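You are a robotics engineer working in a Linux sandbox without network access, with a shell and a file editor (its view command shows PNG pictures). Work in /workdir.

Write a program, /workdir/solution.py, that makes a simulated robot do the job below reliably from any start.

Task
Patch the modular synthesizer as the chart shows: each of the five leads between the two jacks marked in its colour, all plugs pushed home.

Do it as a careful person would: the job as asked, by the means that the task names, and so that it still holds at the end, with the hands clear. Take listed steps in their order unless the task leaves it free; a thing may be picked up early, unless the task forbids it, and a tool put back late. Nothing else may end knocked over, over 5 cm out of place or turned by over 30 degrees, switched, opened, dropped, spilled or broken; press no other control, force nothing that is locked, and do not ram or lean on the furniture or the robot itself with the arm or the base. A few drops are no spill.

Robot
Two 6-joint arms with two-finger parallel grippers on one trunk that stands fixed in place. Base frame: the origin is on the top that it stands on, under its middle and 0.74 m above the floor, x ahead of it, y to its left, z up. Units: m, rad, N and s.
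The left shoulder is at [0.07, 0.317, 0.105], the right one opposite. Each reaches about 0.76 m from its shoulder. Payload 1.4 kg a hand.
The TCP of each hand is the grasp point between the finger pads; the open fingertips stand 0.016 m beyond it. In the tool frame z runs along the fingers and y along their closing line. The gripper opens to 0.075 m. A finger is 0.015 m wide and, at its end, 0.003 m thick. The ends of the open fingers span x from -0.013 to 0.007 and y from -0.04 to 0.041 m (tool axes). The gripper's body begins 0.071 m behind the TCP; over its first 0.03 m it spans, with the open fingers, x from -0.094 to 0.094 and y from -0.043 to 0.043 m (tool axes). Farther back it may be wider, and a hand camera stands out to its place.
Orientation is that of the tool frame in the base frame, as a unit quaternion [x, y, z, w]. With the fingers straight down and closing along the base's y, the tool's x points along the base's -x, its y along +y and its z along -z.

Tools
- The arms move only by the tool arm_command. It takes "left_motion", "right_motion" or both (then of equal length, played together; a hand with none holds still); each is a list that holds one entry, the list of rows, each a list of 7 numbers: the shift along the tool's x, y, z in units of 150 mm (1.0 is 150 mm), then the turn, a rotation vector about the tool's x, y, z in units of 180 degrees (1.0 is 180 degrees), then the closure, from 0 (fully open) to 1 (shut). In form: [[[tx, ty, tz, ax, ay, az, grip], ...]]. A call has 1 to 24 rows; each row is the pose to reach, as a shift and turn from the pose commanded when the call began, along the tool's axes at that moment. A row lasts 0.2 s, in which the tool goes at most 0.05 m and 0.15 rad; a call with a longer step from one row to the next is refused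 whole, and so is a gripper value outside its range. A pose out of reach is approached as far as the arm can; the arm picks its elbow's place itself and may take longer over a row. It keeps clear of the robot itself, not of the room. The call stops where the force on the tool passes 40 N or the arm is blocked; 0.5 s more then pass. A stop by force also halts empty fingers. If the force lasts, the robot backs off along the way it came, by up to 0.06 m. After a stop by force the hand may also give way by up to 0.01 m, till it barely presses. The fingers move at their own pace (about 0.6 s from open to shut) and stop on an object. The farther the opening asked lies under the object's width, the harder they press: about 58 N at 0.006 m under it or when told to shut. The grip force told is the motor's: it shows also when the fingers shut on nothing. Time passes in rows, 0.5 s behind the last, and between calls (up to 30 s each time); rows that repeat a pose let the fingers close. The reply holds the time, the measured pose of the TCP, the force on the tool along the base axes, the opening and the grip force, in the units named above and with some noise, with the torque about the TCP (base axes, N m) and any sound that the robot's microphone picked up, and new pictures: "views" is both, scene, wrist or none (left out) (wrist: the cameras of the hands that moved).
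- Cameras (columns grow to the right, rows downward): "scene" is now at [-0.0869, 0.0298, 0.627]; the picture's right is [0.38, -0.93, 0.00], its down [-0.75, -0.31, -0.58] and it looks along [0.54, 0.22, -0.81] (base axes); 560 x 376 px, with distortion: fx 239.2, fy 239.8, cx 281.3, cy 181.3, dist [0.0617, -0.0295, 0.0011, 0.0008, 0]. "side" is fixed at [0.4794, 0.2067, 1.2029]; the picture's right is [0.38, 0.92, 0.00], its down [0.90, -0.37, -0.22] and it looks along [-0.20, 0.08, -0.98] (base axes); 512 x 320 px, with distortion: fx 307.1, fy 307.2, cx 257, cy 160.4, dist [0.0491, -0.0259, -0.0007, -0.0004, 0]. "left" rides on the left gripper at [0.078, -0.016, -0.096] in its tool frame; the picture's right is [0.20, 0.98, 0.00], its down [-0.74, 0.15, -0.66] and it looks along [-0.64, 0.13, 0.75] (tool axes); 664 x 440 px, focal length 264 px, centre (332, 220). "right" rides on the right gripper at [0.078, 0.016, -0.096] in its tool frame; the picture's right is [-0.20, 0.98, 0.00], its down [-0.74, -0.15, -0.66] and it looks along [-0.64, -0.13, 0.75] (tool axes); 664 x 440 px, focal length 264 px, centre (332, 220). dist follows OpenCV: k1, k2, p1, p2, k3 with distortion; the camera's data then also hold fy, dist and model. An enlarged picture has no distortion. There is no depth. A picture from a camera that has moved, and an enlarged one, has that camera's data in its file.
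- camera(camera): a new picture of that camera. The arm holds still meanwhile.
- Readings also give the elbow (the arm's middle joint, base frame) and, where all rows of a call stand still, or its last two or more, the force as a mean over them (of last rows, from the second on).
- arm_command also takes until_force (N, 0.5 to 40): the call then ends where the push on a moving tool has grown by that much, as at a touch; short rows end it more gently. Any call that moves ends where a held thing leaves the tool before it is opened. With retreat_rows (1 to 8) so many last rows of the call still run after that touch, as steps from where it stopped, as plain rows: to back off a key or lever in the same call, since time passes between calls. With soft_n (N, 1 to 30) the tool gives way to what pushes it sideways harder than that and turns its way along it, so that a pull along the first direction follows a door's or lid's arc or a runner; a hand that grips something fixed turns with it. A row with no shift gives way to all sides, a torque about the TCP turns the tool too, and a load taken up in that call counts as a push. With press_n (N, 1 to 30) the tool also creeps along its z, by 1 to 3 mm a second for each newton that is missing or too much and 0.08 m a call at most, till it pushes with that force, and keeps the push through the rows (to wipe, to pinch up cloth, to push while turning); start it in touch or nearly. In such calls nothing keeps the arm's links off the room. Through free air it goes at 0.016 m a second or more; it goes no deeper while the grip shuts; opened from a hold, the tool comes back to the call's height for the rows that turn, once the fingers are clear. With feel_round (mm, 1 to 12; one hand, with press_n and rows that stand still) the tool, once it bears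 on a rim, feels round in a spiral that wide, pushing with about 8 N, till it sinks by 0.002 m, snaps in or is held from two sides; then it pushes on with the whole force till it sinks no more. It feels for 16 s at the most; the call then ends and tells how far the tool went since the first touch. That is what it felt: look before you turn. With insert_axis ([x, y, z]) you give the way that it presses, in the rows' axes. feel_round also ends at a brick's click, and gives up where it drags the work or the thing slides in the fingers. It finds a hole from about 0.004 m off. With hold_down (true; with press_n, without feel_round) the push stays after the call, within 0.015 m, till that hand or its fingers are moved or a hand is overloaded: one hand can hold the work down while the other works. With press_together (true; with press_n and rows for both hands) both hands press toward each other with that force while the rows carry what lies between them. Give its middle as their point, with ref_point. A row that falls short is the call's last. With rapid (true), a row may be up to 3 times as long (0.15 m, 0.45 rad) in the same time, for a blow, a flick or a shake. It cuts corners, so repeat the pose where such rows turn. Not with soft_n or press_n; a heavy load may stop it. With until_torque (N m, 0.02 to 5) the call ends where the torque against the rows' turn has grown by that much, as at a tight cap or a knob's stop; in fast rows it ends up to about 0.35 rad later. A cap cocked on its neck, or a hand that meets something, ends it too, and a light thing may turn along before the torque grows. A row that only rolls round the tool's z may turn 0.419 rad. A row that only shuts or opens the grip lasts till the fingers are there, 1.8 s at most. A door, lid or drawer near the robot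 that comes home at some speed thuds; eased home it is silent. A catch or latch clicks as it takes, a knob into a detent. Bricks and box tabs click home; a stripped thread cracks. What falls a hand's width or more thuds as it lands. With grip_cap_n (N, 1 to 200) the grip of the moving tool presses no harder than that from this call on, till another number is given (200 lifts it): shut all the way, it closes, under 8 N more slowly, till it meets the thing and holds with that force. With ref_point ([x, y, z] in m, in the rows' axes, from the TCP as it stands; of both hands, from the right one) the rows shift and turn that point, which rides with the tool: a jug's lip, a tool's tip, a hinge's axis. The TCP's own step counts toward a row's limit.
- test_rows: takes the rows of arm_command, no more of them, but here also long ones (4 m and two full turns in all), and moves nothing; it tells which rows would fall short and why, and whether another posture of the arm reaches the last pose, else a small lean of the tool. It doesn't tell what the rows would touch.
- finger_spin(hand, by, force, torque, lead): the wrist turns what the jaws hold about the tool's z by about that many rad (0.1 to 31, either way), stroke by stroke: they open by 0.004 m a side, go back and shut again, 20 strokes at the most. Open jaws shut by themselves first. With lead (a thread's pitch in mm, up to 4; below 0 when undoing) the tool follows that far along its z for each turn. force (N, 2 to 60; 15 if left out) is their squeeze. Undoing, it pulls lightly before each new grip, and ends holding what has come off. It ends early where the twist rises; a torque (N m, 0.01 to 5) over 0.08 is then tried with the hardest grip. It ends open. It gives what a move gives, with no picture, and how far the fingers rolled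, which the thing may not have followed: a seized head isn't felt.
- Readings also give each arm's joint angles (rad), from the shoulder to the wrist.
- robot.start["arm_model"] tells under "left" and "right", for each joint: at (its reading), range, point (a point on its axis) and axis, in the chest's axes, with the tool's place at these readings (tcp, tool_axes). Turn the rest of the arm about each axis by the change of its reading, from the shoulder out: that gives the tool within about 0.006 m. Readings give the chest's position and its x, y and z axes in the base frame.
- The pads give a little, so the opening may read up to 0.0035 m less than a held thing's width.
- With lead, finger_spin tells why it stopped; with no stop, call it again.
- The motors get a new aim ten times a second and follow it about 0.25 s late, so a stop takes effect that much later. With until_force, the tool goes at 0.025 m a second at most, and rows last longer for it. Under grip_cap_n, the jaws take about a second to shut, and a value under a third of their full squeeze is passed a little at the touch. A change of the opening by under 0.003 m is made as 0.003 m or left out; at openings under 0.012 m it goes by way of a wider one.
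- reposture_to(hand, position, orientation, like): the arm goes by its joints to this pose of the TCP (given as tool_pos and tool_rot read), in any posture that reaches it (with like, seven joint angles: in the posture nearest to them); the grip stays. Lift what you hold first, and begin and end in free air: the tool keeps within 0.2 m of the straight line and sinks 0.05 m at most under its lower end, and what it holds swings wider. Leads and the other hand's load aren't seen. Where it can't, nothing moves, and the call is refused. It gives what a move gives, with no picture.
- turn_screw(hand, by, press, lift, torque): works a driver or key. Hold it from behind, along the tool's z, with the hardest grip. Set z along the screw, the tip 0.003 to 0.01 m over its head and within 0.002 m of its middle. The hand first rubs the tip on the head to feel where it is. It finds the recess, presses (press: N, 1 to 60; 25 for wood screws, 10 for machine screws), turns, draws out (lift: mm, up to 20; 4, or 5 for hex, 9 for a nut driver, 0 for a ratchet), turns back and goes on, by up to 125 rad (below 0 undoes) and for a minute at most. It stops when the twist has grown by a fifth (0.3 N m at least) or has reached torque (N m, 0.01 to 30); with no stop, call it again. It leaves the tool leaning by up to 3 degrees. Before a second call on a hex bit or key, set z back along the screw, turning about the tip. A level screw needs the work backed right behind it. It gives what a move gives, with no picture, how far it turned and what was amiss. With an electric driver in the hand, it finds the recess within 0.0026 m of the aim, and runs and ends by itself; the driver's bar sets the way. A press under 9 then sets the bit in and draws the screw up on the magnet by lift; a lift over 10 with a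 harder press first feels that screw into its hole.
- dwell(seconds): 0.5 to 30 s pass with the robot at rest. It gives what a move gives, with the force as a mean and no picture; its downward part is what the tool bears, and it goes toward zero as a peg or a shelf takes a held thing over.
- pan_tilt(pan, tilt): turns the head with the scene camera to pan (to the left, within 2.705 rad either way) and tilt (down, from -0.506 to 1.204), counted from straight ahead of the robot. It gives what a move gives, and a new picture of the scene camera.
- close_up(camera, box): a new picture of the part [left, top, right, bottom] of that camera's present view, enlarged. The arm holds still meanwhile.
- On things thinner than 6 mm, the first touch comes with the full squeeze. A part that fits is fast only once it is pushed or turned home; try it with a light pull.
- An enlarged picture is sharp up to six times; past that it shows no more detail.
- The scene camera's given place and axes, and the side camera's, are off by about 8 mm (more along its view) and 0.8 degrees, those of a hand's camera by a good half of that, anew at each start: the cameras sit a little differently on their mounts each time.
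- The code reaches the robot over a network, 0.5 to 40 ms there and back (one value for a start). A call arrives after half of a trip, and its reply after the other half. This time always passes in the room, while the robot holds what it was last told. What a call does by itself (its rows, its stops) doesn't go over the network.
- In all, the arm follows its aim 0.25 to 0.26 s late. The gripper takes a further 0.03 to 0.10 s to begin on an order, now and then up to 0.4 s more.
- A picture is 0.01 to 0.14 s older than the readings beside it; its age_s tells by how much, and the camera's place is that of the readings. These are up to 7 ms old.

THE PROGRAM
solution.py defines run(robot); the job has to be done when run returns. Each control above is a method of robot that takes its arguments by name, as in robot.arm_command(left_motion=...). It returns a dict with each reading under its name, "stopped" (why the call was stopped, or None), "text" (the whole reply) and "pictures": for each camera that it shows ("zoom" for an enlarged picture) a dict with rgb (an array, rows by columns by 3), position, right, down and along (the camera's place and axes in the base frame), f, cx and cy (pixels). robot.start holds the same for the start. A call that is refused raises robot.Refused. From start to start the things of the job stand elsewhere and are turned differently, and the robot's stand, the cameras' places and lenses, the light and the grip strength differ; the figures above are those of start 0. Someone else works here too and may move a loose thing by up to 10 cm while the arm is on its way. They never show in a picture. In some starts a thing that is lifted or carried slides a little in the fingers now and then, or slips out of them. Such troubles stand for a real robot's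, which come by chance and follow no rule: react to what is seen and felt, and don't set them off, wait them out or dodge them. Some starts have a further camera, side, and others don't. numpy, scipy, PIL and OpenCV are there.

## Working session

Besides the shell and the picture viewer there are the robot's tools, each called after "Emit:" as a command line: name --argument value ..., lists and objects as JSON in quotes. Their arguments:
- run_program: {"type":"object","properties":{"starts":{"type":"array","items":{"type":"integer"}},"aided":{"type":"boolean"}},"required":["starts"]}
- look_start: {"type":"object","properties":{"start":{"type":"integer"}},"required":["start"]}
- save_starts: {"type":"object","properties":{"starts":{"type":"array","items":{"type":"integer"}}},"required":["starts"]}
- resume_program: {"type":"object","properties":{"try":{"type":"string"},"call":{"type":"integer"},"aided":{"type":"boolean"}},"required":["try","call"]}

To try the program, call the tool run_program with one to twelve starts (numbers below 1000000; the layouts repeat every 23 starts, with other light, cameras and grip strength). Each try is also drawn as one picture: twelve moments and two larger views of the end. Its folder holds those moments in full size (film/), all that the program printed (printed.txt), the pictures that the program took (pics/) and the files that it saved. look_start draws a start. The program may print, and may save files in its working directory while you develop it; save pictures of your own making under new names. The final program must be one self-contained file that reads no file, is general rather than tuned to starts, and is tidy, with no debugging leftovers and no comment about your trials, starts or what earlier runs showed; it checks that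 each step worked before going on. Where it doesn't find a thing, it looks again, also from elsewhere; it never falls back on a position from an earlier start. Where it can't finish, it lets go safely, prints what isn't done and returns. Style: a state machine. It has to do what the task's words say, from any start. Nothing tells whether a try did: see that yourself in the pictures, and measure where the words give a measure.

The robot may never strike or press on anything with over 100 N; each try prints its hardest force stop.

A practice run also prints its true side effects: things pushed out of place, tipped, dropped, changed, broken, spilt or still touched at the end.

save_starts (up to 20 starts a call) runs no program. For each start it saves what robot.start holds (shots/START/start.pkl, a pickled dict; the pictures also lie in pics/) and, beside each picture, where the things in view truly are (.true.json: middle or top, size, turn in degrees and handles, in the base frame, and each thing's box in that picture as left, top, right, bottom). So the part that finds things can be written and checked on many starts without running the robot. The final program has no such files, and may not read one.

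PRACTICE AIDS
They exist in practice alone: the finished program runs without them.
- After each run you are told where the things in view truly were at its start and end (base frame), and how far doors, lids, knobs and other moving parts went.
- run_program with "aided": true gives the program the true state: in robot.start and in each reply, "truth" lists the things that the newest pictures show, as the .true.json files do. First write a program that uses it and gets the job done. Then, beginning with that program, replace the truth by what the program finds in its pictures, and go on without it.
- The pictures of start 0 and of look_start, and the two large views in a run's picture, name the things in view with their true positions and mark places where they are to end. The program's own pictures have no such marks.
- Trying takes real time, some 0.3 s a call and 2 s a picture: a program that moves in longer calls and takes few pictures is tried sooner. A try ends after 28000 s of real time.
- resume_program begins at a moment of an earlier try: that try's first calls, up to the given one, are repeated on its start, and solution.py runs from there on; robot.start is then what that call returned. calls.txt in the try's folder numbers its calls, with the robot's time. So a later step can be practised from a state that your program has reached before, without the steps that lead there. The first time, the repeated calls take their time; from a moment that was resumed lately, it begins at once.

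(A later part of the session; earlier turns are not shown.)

View /workdir/v/a.png

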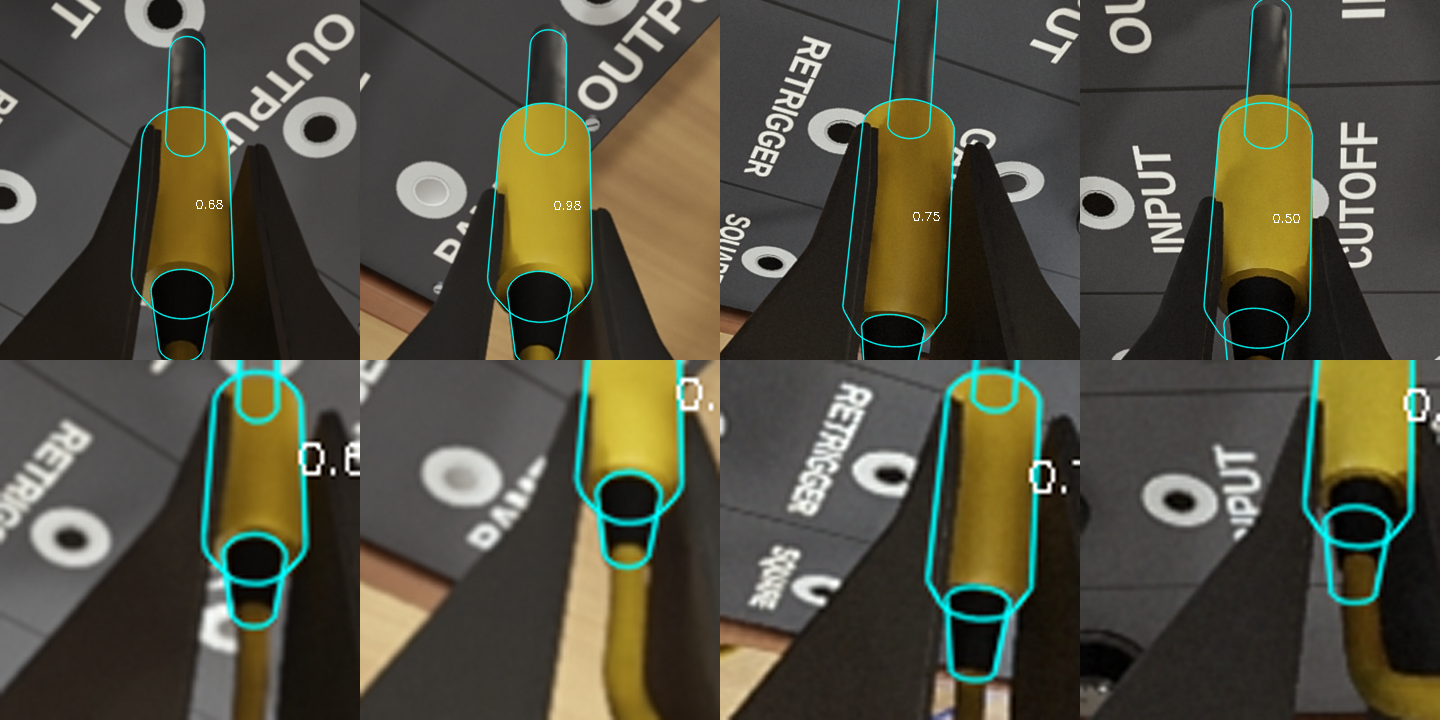

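```bash
cd /workdir && ls && wc -l src/*.py dbg.py
```

```text
__pycache__
build.sh
dbg.py
dev.py
exp
kin.py
lg.sh
lib0.py
mont.py
pics
res.sh
runs
shots
solution.py
src
src_old
start0
t1.py
t2.py
t3.py
t4.py
t5.py
t6.py
t7.py
t8.py
tl.sh
util.py
v
  124 src/a_geom.py
  121 src/b_panel.py
  276 src/c_plug.py
   41 src/d_chart.py
  202 src/e_arm.py
  174 src/f_room.py
  219 src/g_plan.py
  418 src/h_job.py
   85 dbg.py
 1660 total
```

```bash
cd /workdir && cat src/h_job.py
```

```text
# ------------------------------------------------------------------ the job

ORDER = ["yellow", "purple", "green", "blue", "red"]
HOME_RISE = 0.0025
MOST_STEPS, MOST_HITCHES = 900, 7


def post(arm, direction, reach, height, tilt):
    """A pose with the hand stretched out from its arm's foot, tipped outwards by `tilt` degrees."""
    return Pose(arm.kin.base + reach * heading(direction) + UP * height, hand_rot(direction + np.pi, -np.radians(tilt)))


def holds_barrel(arm):
    return arm.jaws == 0 and 0.0100 < arm.opening < 0.0165


class Job:
    """The state machine. Each state is a method that returns the next state, or None at the end."""

    def __init__(self, robot):
        self.robot, self.head = robot, Head(robot)
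        self.left, self.right = Arm(robot, "left"), Arm(robot, "right")
        self.room = Room([self.left, self.right])
        self.rest = {self.left: post(self.left, 1.52, 0.36, 0.18, 17), self.right: post(self.right, -0.26, 0.22, 0.22, 20)}
        self.marked, self.whereabouts = {}, {}
        self.hitches, self.tries = Counter(), Counter()
        self.clutter = np.zeros((0, 3))
        self.arm, self.to_insert = self.left, False
        self.colour = self.jack = self.plug = self.grip = self.held = self.panel = self.stance = None
        self.cord_side, self.depth, self.stretch = -1.0, 0.0, 0.98

    # -- helpers

    def attempt(self, step, most):
        """Count a try at a step for the present plug."""
        self.tries[step] += 1
        if self.tries[step] > most:
            raise Hitch(f"too many tries to {step}")

    def anchor(self):
        """The top of the present lead's other plug, if that is seated."""
        jacks = [jack for jack, colour in self.room.seated.items() if colour == self.colour]
        return self.room.jack_point(jacks[0], PLUG_LENGTH - SHAFT_LENGTH) if jacks else None

    def travel(self, arm, goal):
        held = self.held if arm is self.arm else None
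        path = goal and self.room.route(arm, goal, held, self.anchor())[0]
        if not path:
            raise Hitch("no way there")
        arm.follow(path, step=0.045, turn=0.145)
        if np.linalg.norm(arm.pose.p - goal.p) > 0.025:
            raise Hitch("the arm did not get there")

    def make_way(self, arm):
        """Take the other arm out of this one's way."""
        if arm is self.left and np.linalg.norm(self.right.aim.p - self.rest[self.right].p) > 0.03:
            self.travel(self.right, self.rest[self.right])
        if arm is self.right and (self.left.aim.p[1] < 0.25 or self.left.aim.p[2] < 0.15):
            self.travel(self.left, post(self.left, 0.3, 0.24, 0.27, 30))

    def rise(self, arm, *heights):
        poses = [arm.kin.eased(arm.aim.shifted(UP * height)) for height in heights]
        arm.follow([pose for pose in poses if pose] or [arm.aim], step=0.015)

    def touch_down(self, arm, distance):
        """Go along the fingers till their tips bear, about `distance` ahead."""
        ahead = arm.pose.R[:, 2]
        arm.shift(ahead * (distance + 0.004), step=0.008)
        for _ in range(4):
            if arm.lag(ahead) > 0.0045:
                break
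            arm.shift(ahead * 0.003)
        preload = 0.0025 + (WORK_OPENING / 2 - BARREL_RADIUS) * abs(arm.pose.R[2, 1])
        arm.shift(ahead * (preload - arm.lag(ahead)))

    def lean_on(self, arm, push, lag, most):
        """Creep along `push` till the hand trails its command by `lag`; tells how far that was."""
        gone = 0.0
        while arm.lag(push) < lag and gone < most:
            step = float(np.clip(lag + 0.001 - arm.lag(push), 0.003, 0.007))
            arm.shift(push * step, step=0.005)
            gone += step
        return gone

    def push(self, rest, sunk, force):
        """Push the held plug down its jack, `sunk` below the command `rest`; tells how far below that it is then."""
        arm, down, point = self.left, -self.panel.R[:, 2], self.held.middle
        arm.go(arm.kin.loaded(rest.shifted(down * sunk), point, force * down), step=0.004, turn=0.04)
        return (arm.pose.out(point) - rest.out(point)) @ down - UNREAD_FLEX * arm.lag(down, point)

    def restretch(self, factor):
        """Move the held plug along the camera's line of sight, where one picture tells least."""
        eye = self.left.mount.p
        self.held = Plug(self.colour, self.held.middle + (factor - 1) * (self.held.tip - eye), self.held.axis, self.held.score)

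    def measure_held(self):
        arm = self.left
        if not holds_barrel(arm):
            raise Hitch("the plug has left the fingers")
        view = arm.look(arm.pose.out(self.held.point(0.040)), 3.6)
        view.pose = arm.mount
        held = held_plug(view, self.held)
        if held.score < 0.4:
            raise Hitch("no plug seen in the hand")
        self.held = held
        self.restretch(self.stretch)

    def measure_panel(self, reach=0.0):
        """Find the panel in the left hand's picture; `reach` is how far it may be from where it was seen last."""
        view = self.left.look()
        guess = search_panel(view, self.panel, reach, 0.15) if reach else self.panel
        panel, seen = fit_panel(view, guess, 0.1 if reach else 0.02)
        if not seen:
            raise Hitch("the jacks are not seen")
        self.panel = panel
        return view

    def tip_over_jack(self):
        return self.panel.into(self.left.pose.out(self.held.tip)) - jack_place(self.jack)

    def choose_grip(self, plugs, present=None):
        """Choose a plug, a hand and a grip; tells whether there is any."""
        best, detour = (np.inf,), 1.0 + self.tries["move the plug nearer"]
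        for arm, to_insert, extra in ((self.left, True, 0.0), (self.left, False, detour), (self.right, False, detour)):
            for plug in plugs:
                cost = extra + 2 * (1 - plug.score) + 0.3 * (present is not None and arm is not self.arm)
                effort, grip = best_grip(self.room, arm, plug, to_insert, present if arm is self.arm else None, best[0] - cost)
                if grip:
                    best = (cost + effort, plug, arm, to_insert, grip)
        if len(best) > 1:
            self.plug, self.arm, self.to_insert, self.grip = best[1:]
            self.whereabouts[self.colour] = self.plug.middle
        return len(best) > 1

    def views(self):
        """Pictures of the table, first of where the present lead is likely to be, each with the area that it shows."""
        left, room = self.left, self.room
        likely = self.whereabouts.get(self.colour)
        spots = [room.panel.out([x, y, -PANEL_Z]) for x, y in ((0.06, 0.32), (0.06, -0.27), (0.15, 0.42), (-0.1, 0.27),
                                                              (-0.1, -0.27), (0.05, 0.08), (0.05, -0.08))]
        if likely is not None:
            spots = [likely] + sorted(spots, key=lambda spot: np.linalg.norm(spot - likely))
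        right_side = room.panel.out([0.06, -0.33, -PANEL_Z])
        spots.insert(0 if likely is None or room.panel.into(likely)[1] < -CASE_Y else 2, None)
        for spot in spots:
            if spot is None:
                self.make_way(self.left)
                yield self.head.look(right_side, 0.26), right_side, 0.32
            else:
                reach = float(np.clip(left.kin.radius(spot) - 0.1, 0.2, 0.4))
                self.travel(left, left.kin.eased(post(left, left.kin.outward(spot), reach, 0.22, 15)))
                yield left.look(), spot, 0.2

    # -- states

    def survey(self):
        """Find the synthesizer and read the chart."""
        for arm in (self.left, self.right):
            self.travel(arm, self.rest[arm])
        guess = Pose([0.21, 0.26, PANEL_Z], np.eye(3))
        for centre, radius in (([0.28, 0.26, 0.09], 0.26), ([0.3, 0.26, 0.1], 0.36)):
            view = self.head.look(centre, radius)
            panel, seen = fit_panel(view, search_panel(view, guess, 0.13, 0.25), 0.01)
            reading = read_chart(view, panel) if len(seen) >= 12 else None
            if reading:
                lift = UP * (PANEL_Z - panel.p[2])
                self.room.panel = Pose(panel.p + lift, exp_rot(UP * bearing(panel.R[:, 0])))
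                self.room.chart, self.marked = reading[0].shifted(lift), reading[1]
                return self.choose_lead
        return self.finish

    def choose_lead(self):
        self.tries.clear()
        leads = [colour for colour in ORDER if self.hitches[colour] < MOST_HITCHES
                 and any(jack not in self.room.seated for jack in self.marked[colour])]
        if not leads:
            return self.finish
        self.colour = min(leads, key=lambda colour: self.hitches[colour] // 4)
        return self.search

    def search(self):
        for view, centre, half in self.views():
            if self.choose_grip(self.room.loose_plugs(view, self.colour, centre, half)[:2]):
                self.clutter = self.room.clutter(view, self.colour)
                return self.approach
        self.hitches[self.colour] += 2
        raise Hitch("no plug found that can be taken")

    def approach(self):
        """Come down over the plug, looking again at each stage."""
        self.attempt("reach the plug", 8)
        arm = self.arm
        self.make_way(arm)
        arm.jaws = WORK_OPENING
        self.travel(arm, hover_pose(arm, self.grip))
        for zoom, half, within in ((1.5, 0.09, 0.13), (2.0, 0.04, 0.02)):
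            before, place = self.grip, self.plug.middle
            plugs = [plug for plug in self.room.loose_plugs(arm.look(place, zoom), self.colour, place, half)
                     if np.linalg.norm(plug.middle - place) < within]
            found = self.choose_grip(plugs[:2], before.R)
            if not found or self.arm is not arm or turn_between(before.R, self.grip.R) > 0.6 \
                    or np.linalg.norm(before.p - self.grip.p) > 0.06:
                arm.go(hover_pose(arm, before))
                return self.approach if found else self.search
            arm.go(backed(self.grip, LOW))
        arm.go(arm.corrected(backed(self.grip, LOW)))
        return self.take

    def take(self):
        arm = self.arm
        if afloat(self.room, self.plug):
            arm.shift(LOW * arm.pose.R[:, 2], step=0.008)
        else:
            self.touch_down(arm, LOW)
        arm.set_jaws(0.0, hold=2, grip_cap_n=200)
        if not holds_barrel(arm):
            arm.set_jaws(WORK_OPENING)
            arm.follow([backed(self.grip, LOW), hover_pose(arm, self.grip)])
            return self.approach
        self.held = plug_in_hand(self.colour, pitch_in_hand(self.plug.moved(self.grip.inverse())))
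        arm.follow([backed(self.grip, LOW), hover_pose(arm, self.grip)], step=0.015)
        if not holds_barrel(arm):
            raise Hitch("the plug has left the fingers")
        return self.choose_jack if self.to_insert else self.lay_down

    def lay_down(self):
        """Put the held plug on the table, where the left hand can take it afresh."""
        self.attempt("move the plug nearer", 4)
        arm = self.arm
        drop = best_drop(self.room, arm, self.held, self.anchor(), self.clutter)
        if drop is None:
            raise Hitch("no place to lay the plug")
        plug = self.held.moved(drop)
        self.travel(arm, hover_pose(arm, drop))
        self.whereabouts[self.colour] = plug.middle
        arm.follow([backed(drop, LOW), drop], step=0.012)
        arm.set_jaws(WORK_OPENING)
        self.held = None
        arm.follow([backed(drop, LOW), hover_pose(arm, drop)])
        self.make_way(self.left)
        plug = Plug(self.colour, plug.middle * [1, 1, 0] + UP * BARREL_RADIUS, heading(bearing(plug.axis)), 1.0)
        return self.approach if self.choose_grip([plug]) else self.search

    def choose_jack(self):
        """The first plug of a lead goes where it leaves the second one near the case, with cord to spare."""
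        side = np.sign(self.room.panel.into(self.plug.middle)[1])
        free = [jack for jack in self.marked[self.colour] if jack not in self.room.seated]
        self.jack = min(free, key=lambda jack: abs(CASE_Y - side * jack_place(jack)[1] - 0.11))
        self.cord_side = -np.sign(pitch_in_hand(self.held))
        return self.turn_plug

    def turn_plug(self):
        """Swing the plug in the fingers, against a side of the case, till it points along them."""
        arm, room = self.left, self.room
        self.measure_held()
        reach = arm.kin.radius(room.jack_point(self.jack))
        wanted, leeway = (np.radians(np.interp(reach, [0.10, 0.15], values)) for values in ([-2, 7], [5, 13]))
        miss, swings = pitch_in_hand(self.held) - wanted, self.tries["turn the plug"]
        if abs(miss) < leeway + 0.04 * max(swings - 1, 0):
            return self.carry
        self.attempt("turn the plug", 5)
        further = min(0.6 * abs(miss), 0.1) * np.sign(miss) if swings else 0.0
        pivot = best_pivot(room, arm, self.held, self.anchor(), wanted - further)
        if pivot is None:
            raise Hitch("no room to turn the plug")
        self.travel(arm, pivot.pose(0, -0.022))
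        arm.set_jaws(0.0, grip_cap_n=2)
        beyond = 0.004
        arm.go(pivot.pose(0, beyond), step=0.008)
        if pivot.slant > 1.05:
            beyond += self.lean_on(arm, pivot.push, 0.007, 0.02)
        arm.follow([pivot.pose(share, beyond) for share in np.linspace(0, 1, 11)[1:]], step=0.007, turn=0.06)
        self.lean_on(arm, pivot.push, 0.012, 0.03)
        arm.set_jaws(0.0, hold=1, grip_cap_n=200)
        self.held = plug_in_hand(self.colour, wanted, pivot.pinch, pivot.length)
        arm.go(pivot.pose(1, -0.04), step=0.015)
        return self.turn_plug

    def carry(self):
        arm, room, anchor = self.left, self.room, self.anchor()
        away = room.jack_point(self.jack) - (self.plug.middle if anchor is None else anchor)
        options = stances(room, arm, self.held, self.jack, bearing(-self.cord_side * away))
        if not options:
            raise Hitch("the jack is out of reach")
        self.stance, self.panel = options[0][1], room.panel
        self.travel(arm, arm.kin.eased(upright_pose(room.panel, self.held, self.stance, self.jack, 0.06), 0.03))
        arm.go(entry_pose(arm, room.panel, self.held, self.stance, self.jack, 0.02)[0], step=0.015)
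        pitch = pitch_in_hand(self.held)
        self.measure_held()
        if abs(pitch_in_hand(self.held) - pitch) > 0.17:
            self.attempt("carry the plug", 3)
            self.rise(arm, 0.04)
            return self.turn_plug
        self.measure_panel(0.025)
        return self.align

    def align(self):
        """Bring the tip just over the jack, by the hand's camera."""
        self.attempt("meet the jack", 5)
        arm, fresh = self.left, False
        for height in (0.011, 0.007, 0.005) + (0.004,) * 6:
            arm.go(arm.corrected(entry_pose(arm, self.panel, self.held, self.stance, self.jack, height)[0]))
            miss = self.tip_over_jack()
            if height < 0.006 and (np.hypot(*miss[:2]) < 0.0007 or not fresh):
                self.measure_panel()
                miss, fresh = self.tip_over_jack(), True
                if np.hypot(*miss[:2]) < 0.0008:
                    break
        return self.enter

    def enter(self):
        """Feed the tip into the jack, as far as it goes with a light push."""
        arm, down = self.left, -self.panel.R[:, 2]
        arm.go(arm.corrected(entry_pose(arm, self.panel, self.held, self.stance, self.jack, -ENTRY_DEPTH)[0]), step=0.003)
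        self.measure_panel()
        self.depth = -self.tip_over_jack()[2]
        if self.depth < 0.0065:
            eye = self.panel.into(arm.pose.out(arm.mount.p))[2]
            self.stretch *= eye / (eye + self.depth)
            self.restretch(eye / (eye + self.depth))
            arm.go(entry_pose(arm, self.panel, self.held, self.stance, self.jack, 0.015)[0])
            self.measure_panel()
            return self.align
        rest = arm.aim.shifted(-down * arm.lag(down, self.held.middle))
        sunk = self.push(rest, 0.002, ENTRY_FORCE)
        self.depth += self.push(rest, sunk, 1.0)
        self.room.seated[self.jack] = self.colour
        return self.regrip

    def regrip(self):
        """Let the plug stand free in the jack and take it anew, so that the fingers do not jam it."""
        arm, room = self.left, self.room
        self.attempt("press the plug home", 4)
        arm.set_jaws(REGRIP_OPENING)
        facings = bearing(arm.pose.R[:, 0]) + np.radians(np.arange(-24, 25, 8))
        holds = [(cost + turn_between(R, arm.pose.R), hold, R)
                 for cost, hold, R in press_holds(room, arm, self.panel, self.held, facings, self.jack)]
        holds.sort(key=lambda option: option[0])
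        for _, hold, R in holds[:12] + holds[:1]:
            if arm.reaches([pressing_pose(arm, self.panel, hold, R, self.jack, SHAFT_LENGTH, FULL_FORCE)]):
                break
        self.held = hold
        target = upright_pose(self.panel, hold, R, self.jack, -self.depth)
        arm.go(arm.corrected(target), step=0.006, turn=0.06)
        arm.go(arm.corrected(target))
        arm.set_jaws(0.0, hold=2)
        if not holds_barrel(arm):
            del room.seated[self.jack]
            raise Hitch("the plug has left the jack")
        return self.press

    def press(self):
        """Push straight down the jack, harder and harder, till the plug snaps home."""
        rest, sunk, force, snapped = self.left.aim, 0.0, ENTRY_FORCE, False
        for _ in range(12):
            before, sunk = sunk, self.push(rest, sunk + 0.002, force)
            if snapped or force >= FULL_FORCE and sunk - before < 0.001 or self.depth + sunk > SHAFT_LENGTH + 0.006:
                break
            snapped = "snap" in self.left.reply["text"]
            force = max(force, 18.0) if snapped else min(force + 5.0 * (sunk - before < 0.003), FULL_FORCE + 3)
        self.depth = min(self.depth + self.push(rest, sunk, 2.0), SHAFT_LENGTH)
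        return self.check

    def check(self):
        """Open the fingers and see whether the plug is home."""
        self.left.set_jaws(REGRIP_OPENING + 0.004)
        view = self.measure_panel()
        plug = standing_plug(view, self.colour, self.panel, self.jack, SHAFT_LENGTH - self.depth)
        if plug.score > 0.3 and plug.rise > HOME_RISE:
            self.depth = SHAFT_LENGTH - plug.rise
            return self.regrip
        return self.withdraw

    def withdraw(self):
        room, level = self.room, least_rot(self.panel.R[:, 2], UP)
        place = self.left.pose.p + level @ (self.panel.p - self.left.pose.p)
        shift = (place - room.panel.p) * [1, 1, 0] / (1 + len(room.seated)) * 1.5
        room.panel, room.chart = room.panel.shifted(shift), room.chart.shifted(shift)
        self.held = None
        self.rise(self.left, 0.04, 0.11)
        side = np.sign(room.panel.into(self.plug.middle)[1])
        self.whereabouts[self.colour] = room.panel.out([0.06, side * (CASE_Y + 0.1), -PANEL_Z])
        return self.choose_lead

    def recover(self):
        """After a hitch: put down what is still held, get the hand up, and begin with a plug anew."""
        arm = self.arm
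        self.hitches[self.colour] += 1
        if self.held is not None and holds_barrel(arm) and self.jack not in self.room.seated and not self.tries["recover"]:
            self.tries.clear()
            self.tries["recover"] = 1
            arm.set_jaws(0.0, grip_cap_n=200)
            self.rise(arm, 0.04)
            return self.lay_down
        if self.held is not None:
            self.whereabouts[self.colour], self.held = arm.pose.p * [1, 1, 0], None
        arm.set_jaws(WORK_OPENING, grip_cap_n=200)
        self.rise(arm, 0.04, 0.08)
        return self.choose_lead

    def finish(self):
        for arm in (self.right, self.left):
            self.travel(arm, self.rest[arm])
        return None


def run(robot):
    job = Job(robot)
    state = job.survey
    for _ in range(MOST_STEPS):
        try:
            state = state()
        except Hitch:
            state = job.recover
        if state is None:
            break
```

```bash
cd /workdir && cat src/a_geom.py src/e_arm.py
```

```text
from collections import Counter
from itertools import product

import cv2
import numpy as np
from scipy import ndimage
from scipy.optimize import least_squares, minimize
from scipy.spatial.transform import Rotation

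UP = np.array([0.0, 0.0, 1.0])


# ------------------------------------------------------------------ geometry

def unit(v):
    v = np.asarray(v, float)
    return v / np.maximum(np.linalg.norm(v, axis=-1, keepdims=True), 1e-12)


def exp_rot(v):
    return Rotation.from_rotvec(v).as_matrix()


def log_rot(R):
    return Rotation.from_matrix(R).as_rotvec()


def heading(angle):
    return np.array([np.cos(angle), np.sin(angle), 0.0])


def bearing(v):
    return float(np.arctan2(v[1], v[0]))


def wrap(angle):
    return (angle + np.pi) % (2 * np.pi) - np.pi


def hand_rot(facing, lean=0.0):
    """Tool pointing down, its camera side towards `facing`, the fingers leant that way by `lean`."""
    h = heading(facing)
    z = h * np.sin(lean) - UP * np.cos(lean)
    x = h * np.cos(lean) + UP * np.sin(lean)
    return np.column_stack([x, np.cross(z, x), z])


def turn_between(a, b):
    return float(np.arccos(np.clip((np.sum(a * b) - 1) / 2, -1, 1)))


def least_rot(a, b):
    """The smallest rotation that takes the direction a to b."""
    return exp_rot(unit(np.cross(a, b)) * np.arccos(np.clip(a @ b, -1, 1)))


def box_distance(points, low, high):
    gap = np.maximum(low - points, points - high)
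    return np.linalg.norm(np.maximum(gap, 0), axis=-1) + np.minimum(gap.max(axis=-1), 0)


def rod_distance(points, a, b):
    share = np.clip((points - a) @ (b - a) / max((b - a) @ (b - a), 1e-12), 0, 1)
    return np.linalg.norm(points - a - share[..., None] * (b - a), axis=-1)


class Pose:
    """A rigid frame: origin p and axes in the columns of R."""

    def __init__(self, p, R):
        self.p, self.R = np.array(p, float), np.array(R, float)

    def out(self, local):
        return np.asarray(local, float) @ self.R.T + self.p

    def into(self, points):
        return (np.asarray(points, float) - self.p) @ self.R

    def __mul__(self, other):
        return Pose(self.out(other.p), self.R @ other.R)

    def inverse(self):
        return Pose(-self.p @ self.R, self.R.T)

    def shifted(self, delta):
        return Pose(self.p + delta, self.R)


class View:
    """An undistorted picture with its pinhole camera."""

    def __init__(self, picture):
        self.rgb = np.ascontiguousarray(picture["rgb"])
        axes = np.column_stack([picture["right"], picture["down"], picture["along"]])
        self.pose = Pose(picture["position"], Rotation.from_matrix(axes).as_matrix())
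        self.f = float(picture["f"])
        self.c = np.array([picture["cx"], picture["cy"]], float) - 0.5
        self.size = np.array(self.rgb.shape[1::-1])

    def project(self, points):
        q = self.pose.into(points)
        return self.c + self.f * q[..., :2] / np.maximum(q[..., 2:], 1e-4)

    def rays(self, pixels):
        xy = (np.asarray(pixels, float) - self.c) / self.f
        return np.concatenate([xy, np.ones_like(xy[..., :1])], -1) @ self.pose.R.T

    def on_plane(self, pixels, frame):
        """Where the pixels' rays meet the frame's xy plane, in that frame."""
        o, d = frame.into(self.pose.p), self.rays(pixels) @ frame.R
        return o - d * o[2] / d[..., 2:]

    def inside(self, pixels, margin=0):
        return np.all((pixels >= margin) & (pixels <= self.size - 1 - margin), axis=-1)

    def sample(self, image, pixels):
        """The image's values at an array (rows, columns, 2) of pixels."""
        return cv2.remap(image, np.clip(pixels, -1e4, 1e4).astype(np.float32), None, cv2.INTER_LINEAR,
                         borderMode=cv2.BORDER_REPLICATE)


def grid(xs, ys):
    x, y = np.meshgrid(xs, ys, indexing="ij")
    return np.stack([x, y, np.zeros_like(x)], -1)


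# ------------------------------------------------------------------ the arms

FULL_OPENING = 0.075
# The joints' stiffness in N m/rad, and by what share the links bend beyond what the joints read.
JOINT_STIFFNESS, UNREAD_FLEX = np.array([80.0, 80.0, 80.0, 10.0, 10.0, 10.0]), 0.3
# The spheres (x, y, z, radius) round the left hand that the robot keeps off its own arm.
GUARD_SPHERES = np.array([(0.0744, -0.0194, -0.1431, 0.0572), (-0.029, 0.0, -0.0484, 0.0859)])


class Hitch(Exception):
    """A step did not work out."""


class Kinematics:
    """Closed-form kinematics of one arm, from the model that the robot gives."""

    def __init__(self, start, side):
        model, used = start["arm_model"][side], [0, 1, 3, 4, 5, 6]
        chest = Pose(start["chest position"], np.transpose(start["chest axes"]))
        self.level = np.array([0, 0, np.pi / 2, 0, np.pi / 2, 0])
        self.range = np.array(model["range"])[used]
        chain, points, axes = chest, [], []
        for k, angle in zip(used, self.level):
            point, axis = np.array(model["point"][k]), unit(model["axis"][k])
            points.append(chain.out(point))
            axes.append(chain.R @ axis)
            R = exp_rot(axis * (angle - model["at"][k]))
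            chain = chain * Pose(point - R @ point, R)
        tool = chain * Pose(model["tcp"], Rotation.from_matrix(np.transpose(model["tool_axes"])).as_matrix())
        wrist = np.array([points[4][0], points[4][1], points[5][2]])
        self.base, self.wrist, self.tool_R = points[0] * [1, 1, 0], tool.into(wrist), tool.R
        self.shoulder = (points[1] - self.base)[[0, 2]]
        self.upper, self.fore = (points[2] - points[1])[[0, 2]], (points[3] - points[2])[[0, 2]]
        self.link = wrist[0] - points[3][0]
        self.signs = np.sign([axes[0][2], 1, 1, 1, axes[4][2], axes[5][0]])
        self.guard = GUARD_SPHERES * [1, 1 if side == "left" else -1, 1, 1]

    def outward(self, point):
        return bearing(np.asarray(point) - self.base)

    def radius(self, point):
        return float(np.hypot(*(point - self.base)[:2]))

    def joints(self, pose):
        """The joint angles for a tool pose, limits not applied; None if it is too far."""
        wrist = pose.out(self.wrist) - self.base
        turn = bearing(wrist)
        c, s = np.cos(turn), np.sin(turn)
        R = np.array([[c, s, 0], [-s, c, 0], [0, 0, 1]]) @ pose.R @ self.tool_R.T
        pitch, yaw = np.arctan2(-R[2, 0], R[0, 0]), np.arcsin(np.clip(R[1, 0], -1, 1))
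        roll = np.arctan2(-R[1, 2], R[1, 1])
        reach = np.array([np.hypot(*wrist[:2]), wrist[2]]) - self.shoulder \
            - self.link * np.array([np.cos(pitch), -np.sin(pitch)])
        a, b, d = np.hypot(*self.upper), np.hypot(*self.fore), np.hypot(*reach)
        if not abs(a - b) < d < a + b - 0.001:
            return None
        upper = np.arctan2(reach[0], reach[1]) - np.arccos((a * a + d * d - b * b) / (2 * a * d))
        rest = reach - a * np.array([np.sin(upper), np.cos(upper)])
        fore = np.arctan2(rest[0], rest[1]) - np.arctan2(*self.fore)
        upper -= np.arctan2(*self.upper)
        return self.level + self.signs * [turn, upper, fore - upper, pitch - fore, yaw, roll]

    def links(self, q):
        """The places of shoulder, elbow, the forearm's end and the wrist at these joint angles."""
        turn, *bends = (self.signs * (q - self.level))[:4]
        points = [self.shoulder]
        for (x, z), angle in zip((self.upper, self.fore, (self.link, 0.0)), np.cumsum(bends)):
            c, s = np.cos(angle), np.sin(angle)
            points.append(points[-1] + [c * x + s * z, c * z - s * x])
        return self.base + np.array(points) @ [heading(turn), UP]

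    def tool(self, q):
        a = self.signs * (q - self.level)
        R = Rotation.from_euler("ZYZ", [a[0], a[1:4].sum(), a[4]]).as_matrix() @ exp_rot([a[5], 0, 0]) @ self.tool_R
        return Pose(self.links(q)[-1] - R @ self.wrist, R)

    def slack(self, pose):
        """How far a pose is within reach: rad to a joint's limit, or tenths of a metre to the arm's own body."""
        q = self.joints(pose)
        if q is None:
            return -1.0
        slack = min((q - self.range[:, 0]).min(), (self.range[:, 1] - q).min())
        if slack < -0.2:
            return float(slack)
        centres, (shoulder, elbow) = pose.out(self.guard[:, :3]), self.links(q)[:2]
        gaps = np.minimum(rod_distance(centres, self.base, self.base + 0.075 * UP) - 0.05,
                          rod_distance(centres, shoulder, elbow) - 0.0202) - self.guard[:, 3]
        return float(min(slack, 10 * gaps.min()))

    def eased(self, pose, slack=0.05):
        """The pose, tipped or moved outwards as little as it takes to reach it; None if nothing helps."""
        out = heading(self.outward(pose.out(self.wrist)))
        changes = [(angle, shift) for angle in np.radians(np.arange(0, 61, 3)) for shift in np.arange(0, 0.07, 0.01)]
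        for angle, shift in sorted(changes, key=lambda change: change[0] + 12 * change[1]):
            eased = Pose(pose.p + shift * out, exp_rot(np.cross(out, UP) * angle) @ pose.R)
            if self.slack(eased) > slack:
                return eased
        return None

    def loaded(self, pose, point, force):
        """The command under which the soft joints keep the tool at `pose` while its `point` pushes with `force`."""
        q = self.joints(pose)
        if q is None:
            return pose
        torque = np.array([(self.tool(q + dq).out(point) - pose.out(point)) @ force for dq in 1e-5 * np.eye(6)]) / 1e-5
        return self.tool(q + (1 + UNREAD_FLEX) * torque / JOINT_STIFFNESS)


class Arm:
    """One arm with its hand camera. `aim` is the commanded tool pose and `pose` the measured one."""

    def __init__(self, robot, side):
        self.robot, self.side = robot, side
        self.kin = Kinematics(robot.start, side)
        self.absorb(robot.start)
        self.aim, self.jaws = self.pose, FULL_OPENING
        pictures = robot.start["pictures"]
        self.lens = View(pictures[side]) if side in pictures else self.look()
        self.mount = self.pose.inverse() * self.lens.pose

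    def absorb(self, reply):
        side = self.side
        self.reply = reply
        self.pose = Pose(reply[side + "_tool_pos"], Rotation.from_quat(reply[side + "_tool_rot"]).as_matrix())
        self.opening = reply[side + "_opening"]

    def motion(self, poses):
        closure = float(np.clip(1 - self.jaws / FULL_OPENING, 0, 1))
        steps = [self.aim.inverse() * pose for pose in poses]
        return {self.side + "_motion": [[[*map(float, s.p / 0.15), *map(float, log_rot(s.R) / np.pi), closure]
                                         for s in steps]]}

    def reaches(self, poses):
        return "fall short" not in self.robot.test_rows(**self.motion(poses))["text"]

    def follow(self, poses, step=0.025, turn=0.1, hold=0, **options):
        """Go through the poses on straight lines, in rows of at most `step` and `turn`."""
        rows, last = [], self.aim
        for pose in poses:
            shift, twist = pose.p - last.p, log_rot(last.R.T @ pose.R)
            n = max(1, int(np.ceil(max(np.linalg.norm(shift) / step, np.linalg.norm(twist) / turn))))
            rows += [Pose(last.p + shift * k / n, last.R @ exp_rot(twist * k / n)) for k in range(1, n + 1)]
            last = pose
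        rows += [last] * hold
        for k in range(0, len(rows), 24):
            self.absorb(self.robot.arm_command(**self.motion(rows[k:k + 24]), **options))
            self.aim = rows[k:k + 24][-1]
            if "commanded pose is now the measured" in self.reply["text"]:
                self.aim = self.pose
                raise Hitch(self.reply["stopped"])

    def go(self, pose, **options):
        self.follow([pose], **options)

    def shift(self, delta, **options):
        self.go(self.aim.shifted(delta), **options)

    def corrected(self, target):
        """The command, moved by what the measured pose lacks of the target."""
        return Pose(self.aim.p + target.p - self.pose.p, target.R @ self.pose.R.T @ self.aim.R)

    def lag(self, direction, point=np.zeros(3)):
        """How far a point of the tool trails its command."""
        return float((self.aim.out(point) - self.pose.out(point)) @ direction)

    def set_jaws(self, opening, **options):
        self.jaws = opening
        self.go(self.aim, **options)

    def look(self, centre=None, zoom=1.0):
        """A picture of the hand camera, enlarged about a point if one is given."""
        if centre is None:
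            reply = self.robot.camera(camera=self.side)
            return View(reply["pictures"][self.side])
        self.lens.pose = self.pose * self.mount
        return enlarge(self.robot, self.side, self.lens, centre, zoom)


def enlarge(robot, camera, lens, centre, zoom):
    half = lens.size / (2.0 * zoom)
    middle = np.clip(lens.project(centre), half, lens.size - half)
    box = [float(v) for v in np.r_[middle - half, middle + half]]
    return View(robot.close_up(camera=camera, box=box)["pictures"]["zoom"])


class Head:
    """The scene camera on its pan and tilt mount."""

    def __init__(self, robot):
        self.robot = robot
        self.lens = View(robot.start["pictures"]["scene"])

    def look(self, centre, radius):
        """An undistorted picture of what lies within `radius` of a point; turns the head if it has to."""
        sight = np.asarray(centre) - self.lens.pose.p
        half = self.lens.f * radius / np.linalg.norm(sight)
        if not self.lens.inside(self.lens.project(centre), min(1.3 * half, 0.4 * self.lens.size[1])):
            tilt = min(np.arctan2(-sight[2], np.hypot(*sight[:2])), 1.2)
            self.lens = View(self.robot.pan_tilt(pan=bearing(sight), tilt=float(tilt))["pictures"]["scene"])
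        return enlarge(self.robot, "scene", self.lens, centre, max(self.lens.size[1] / (2 * half), 1.05))
```

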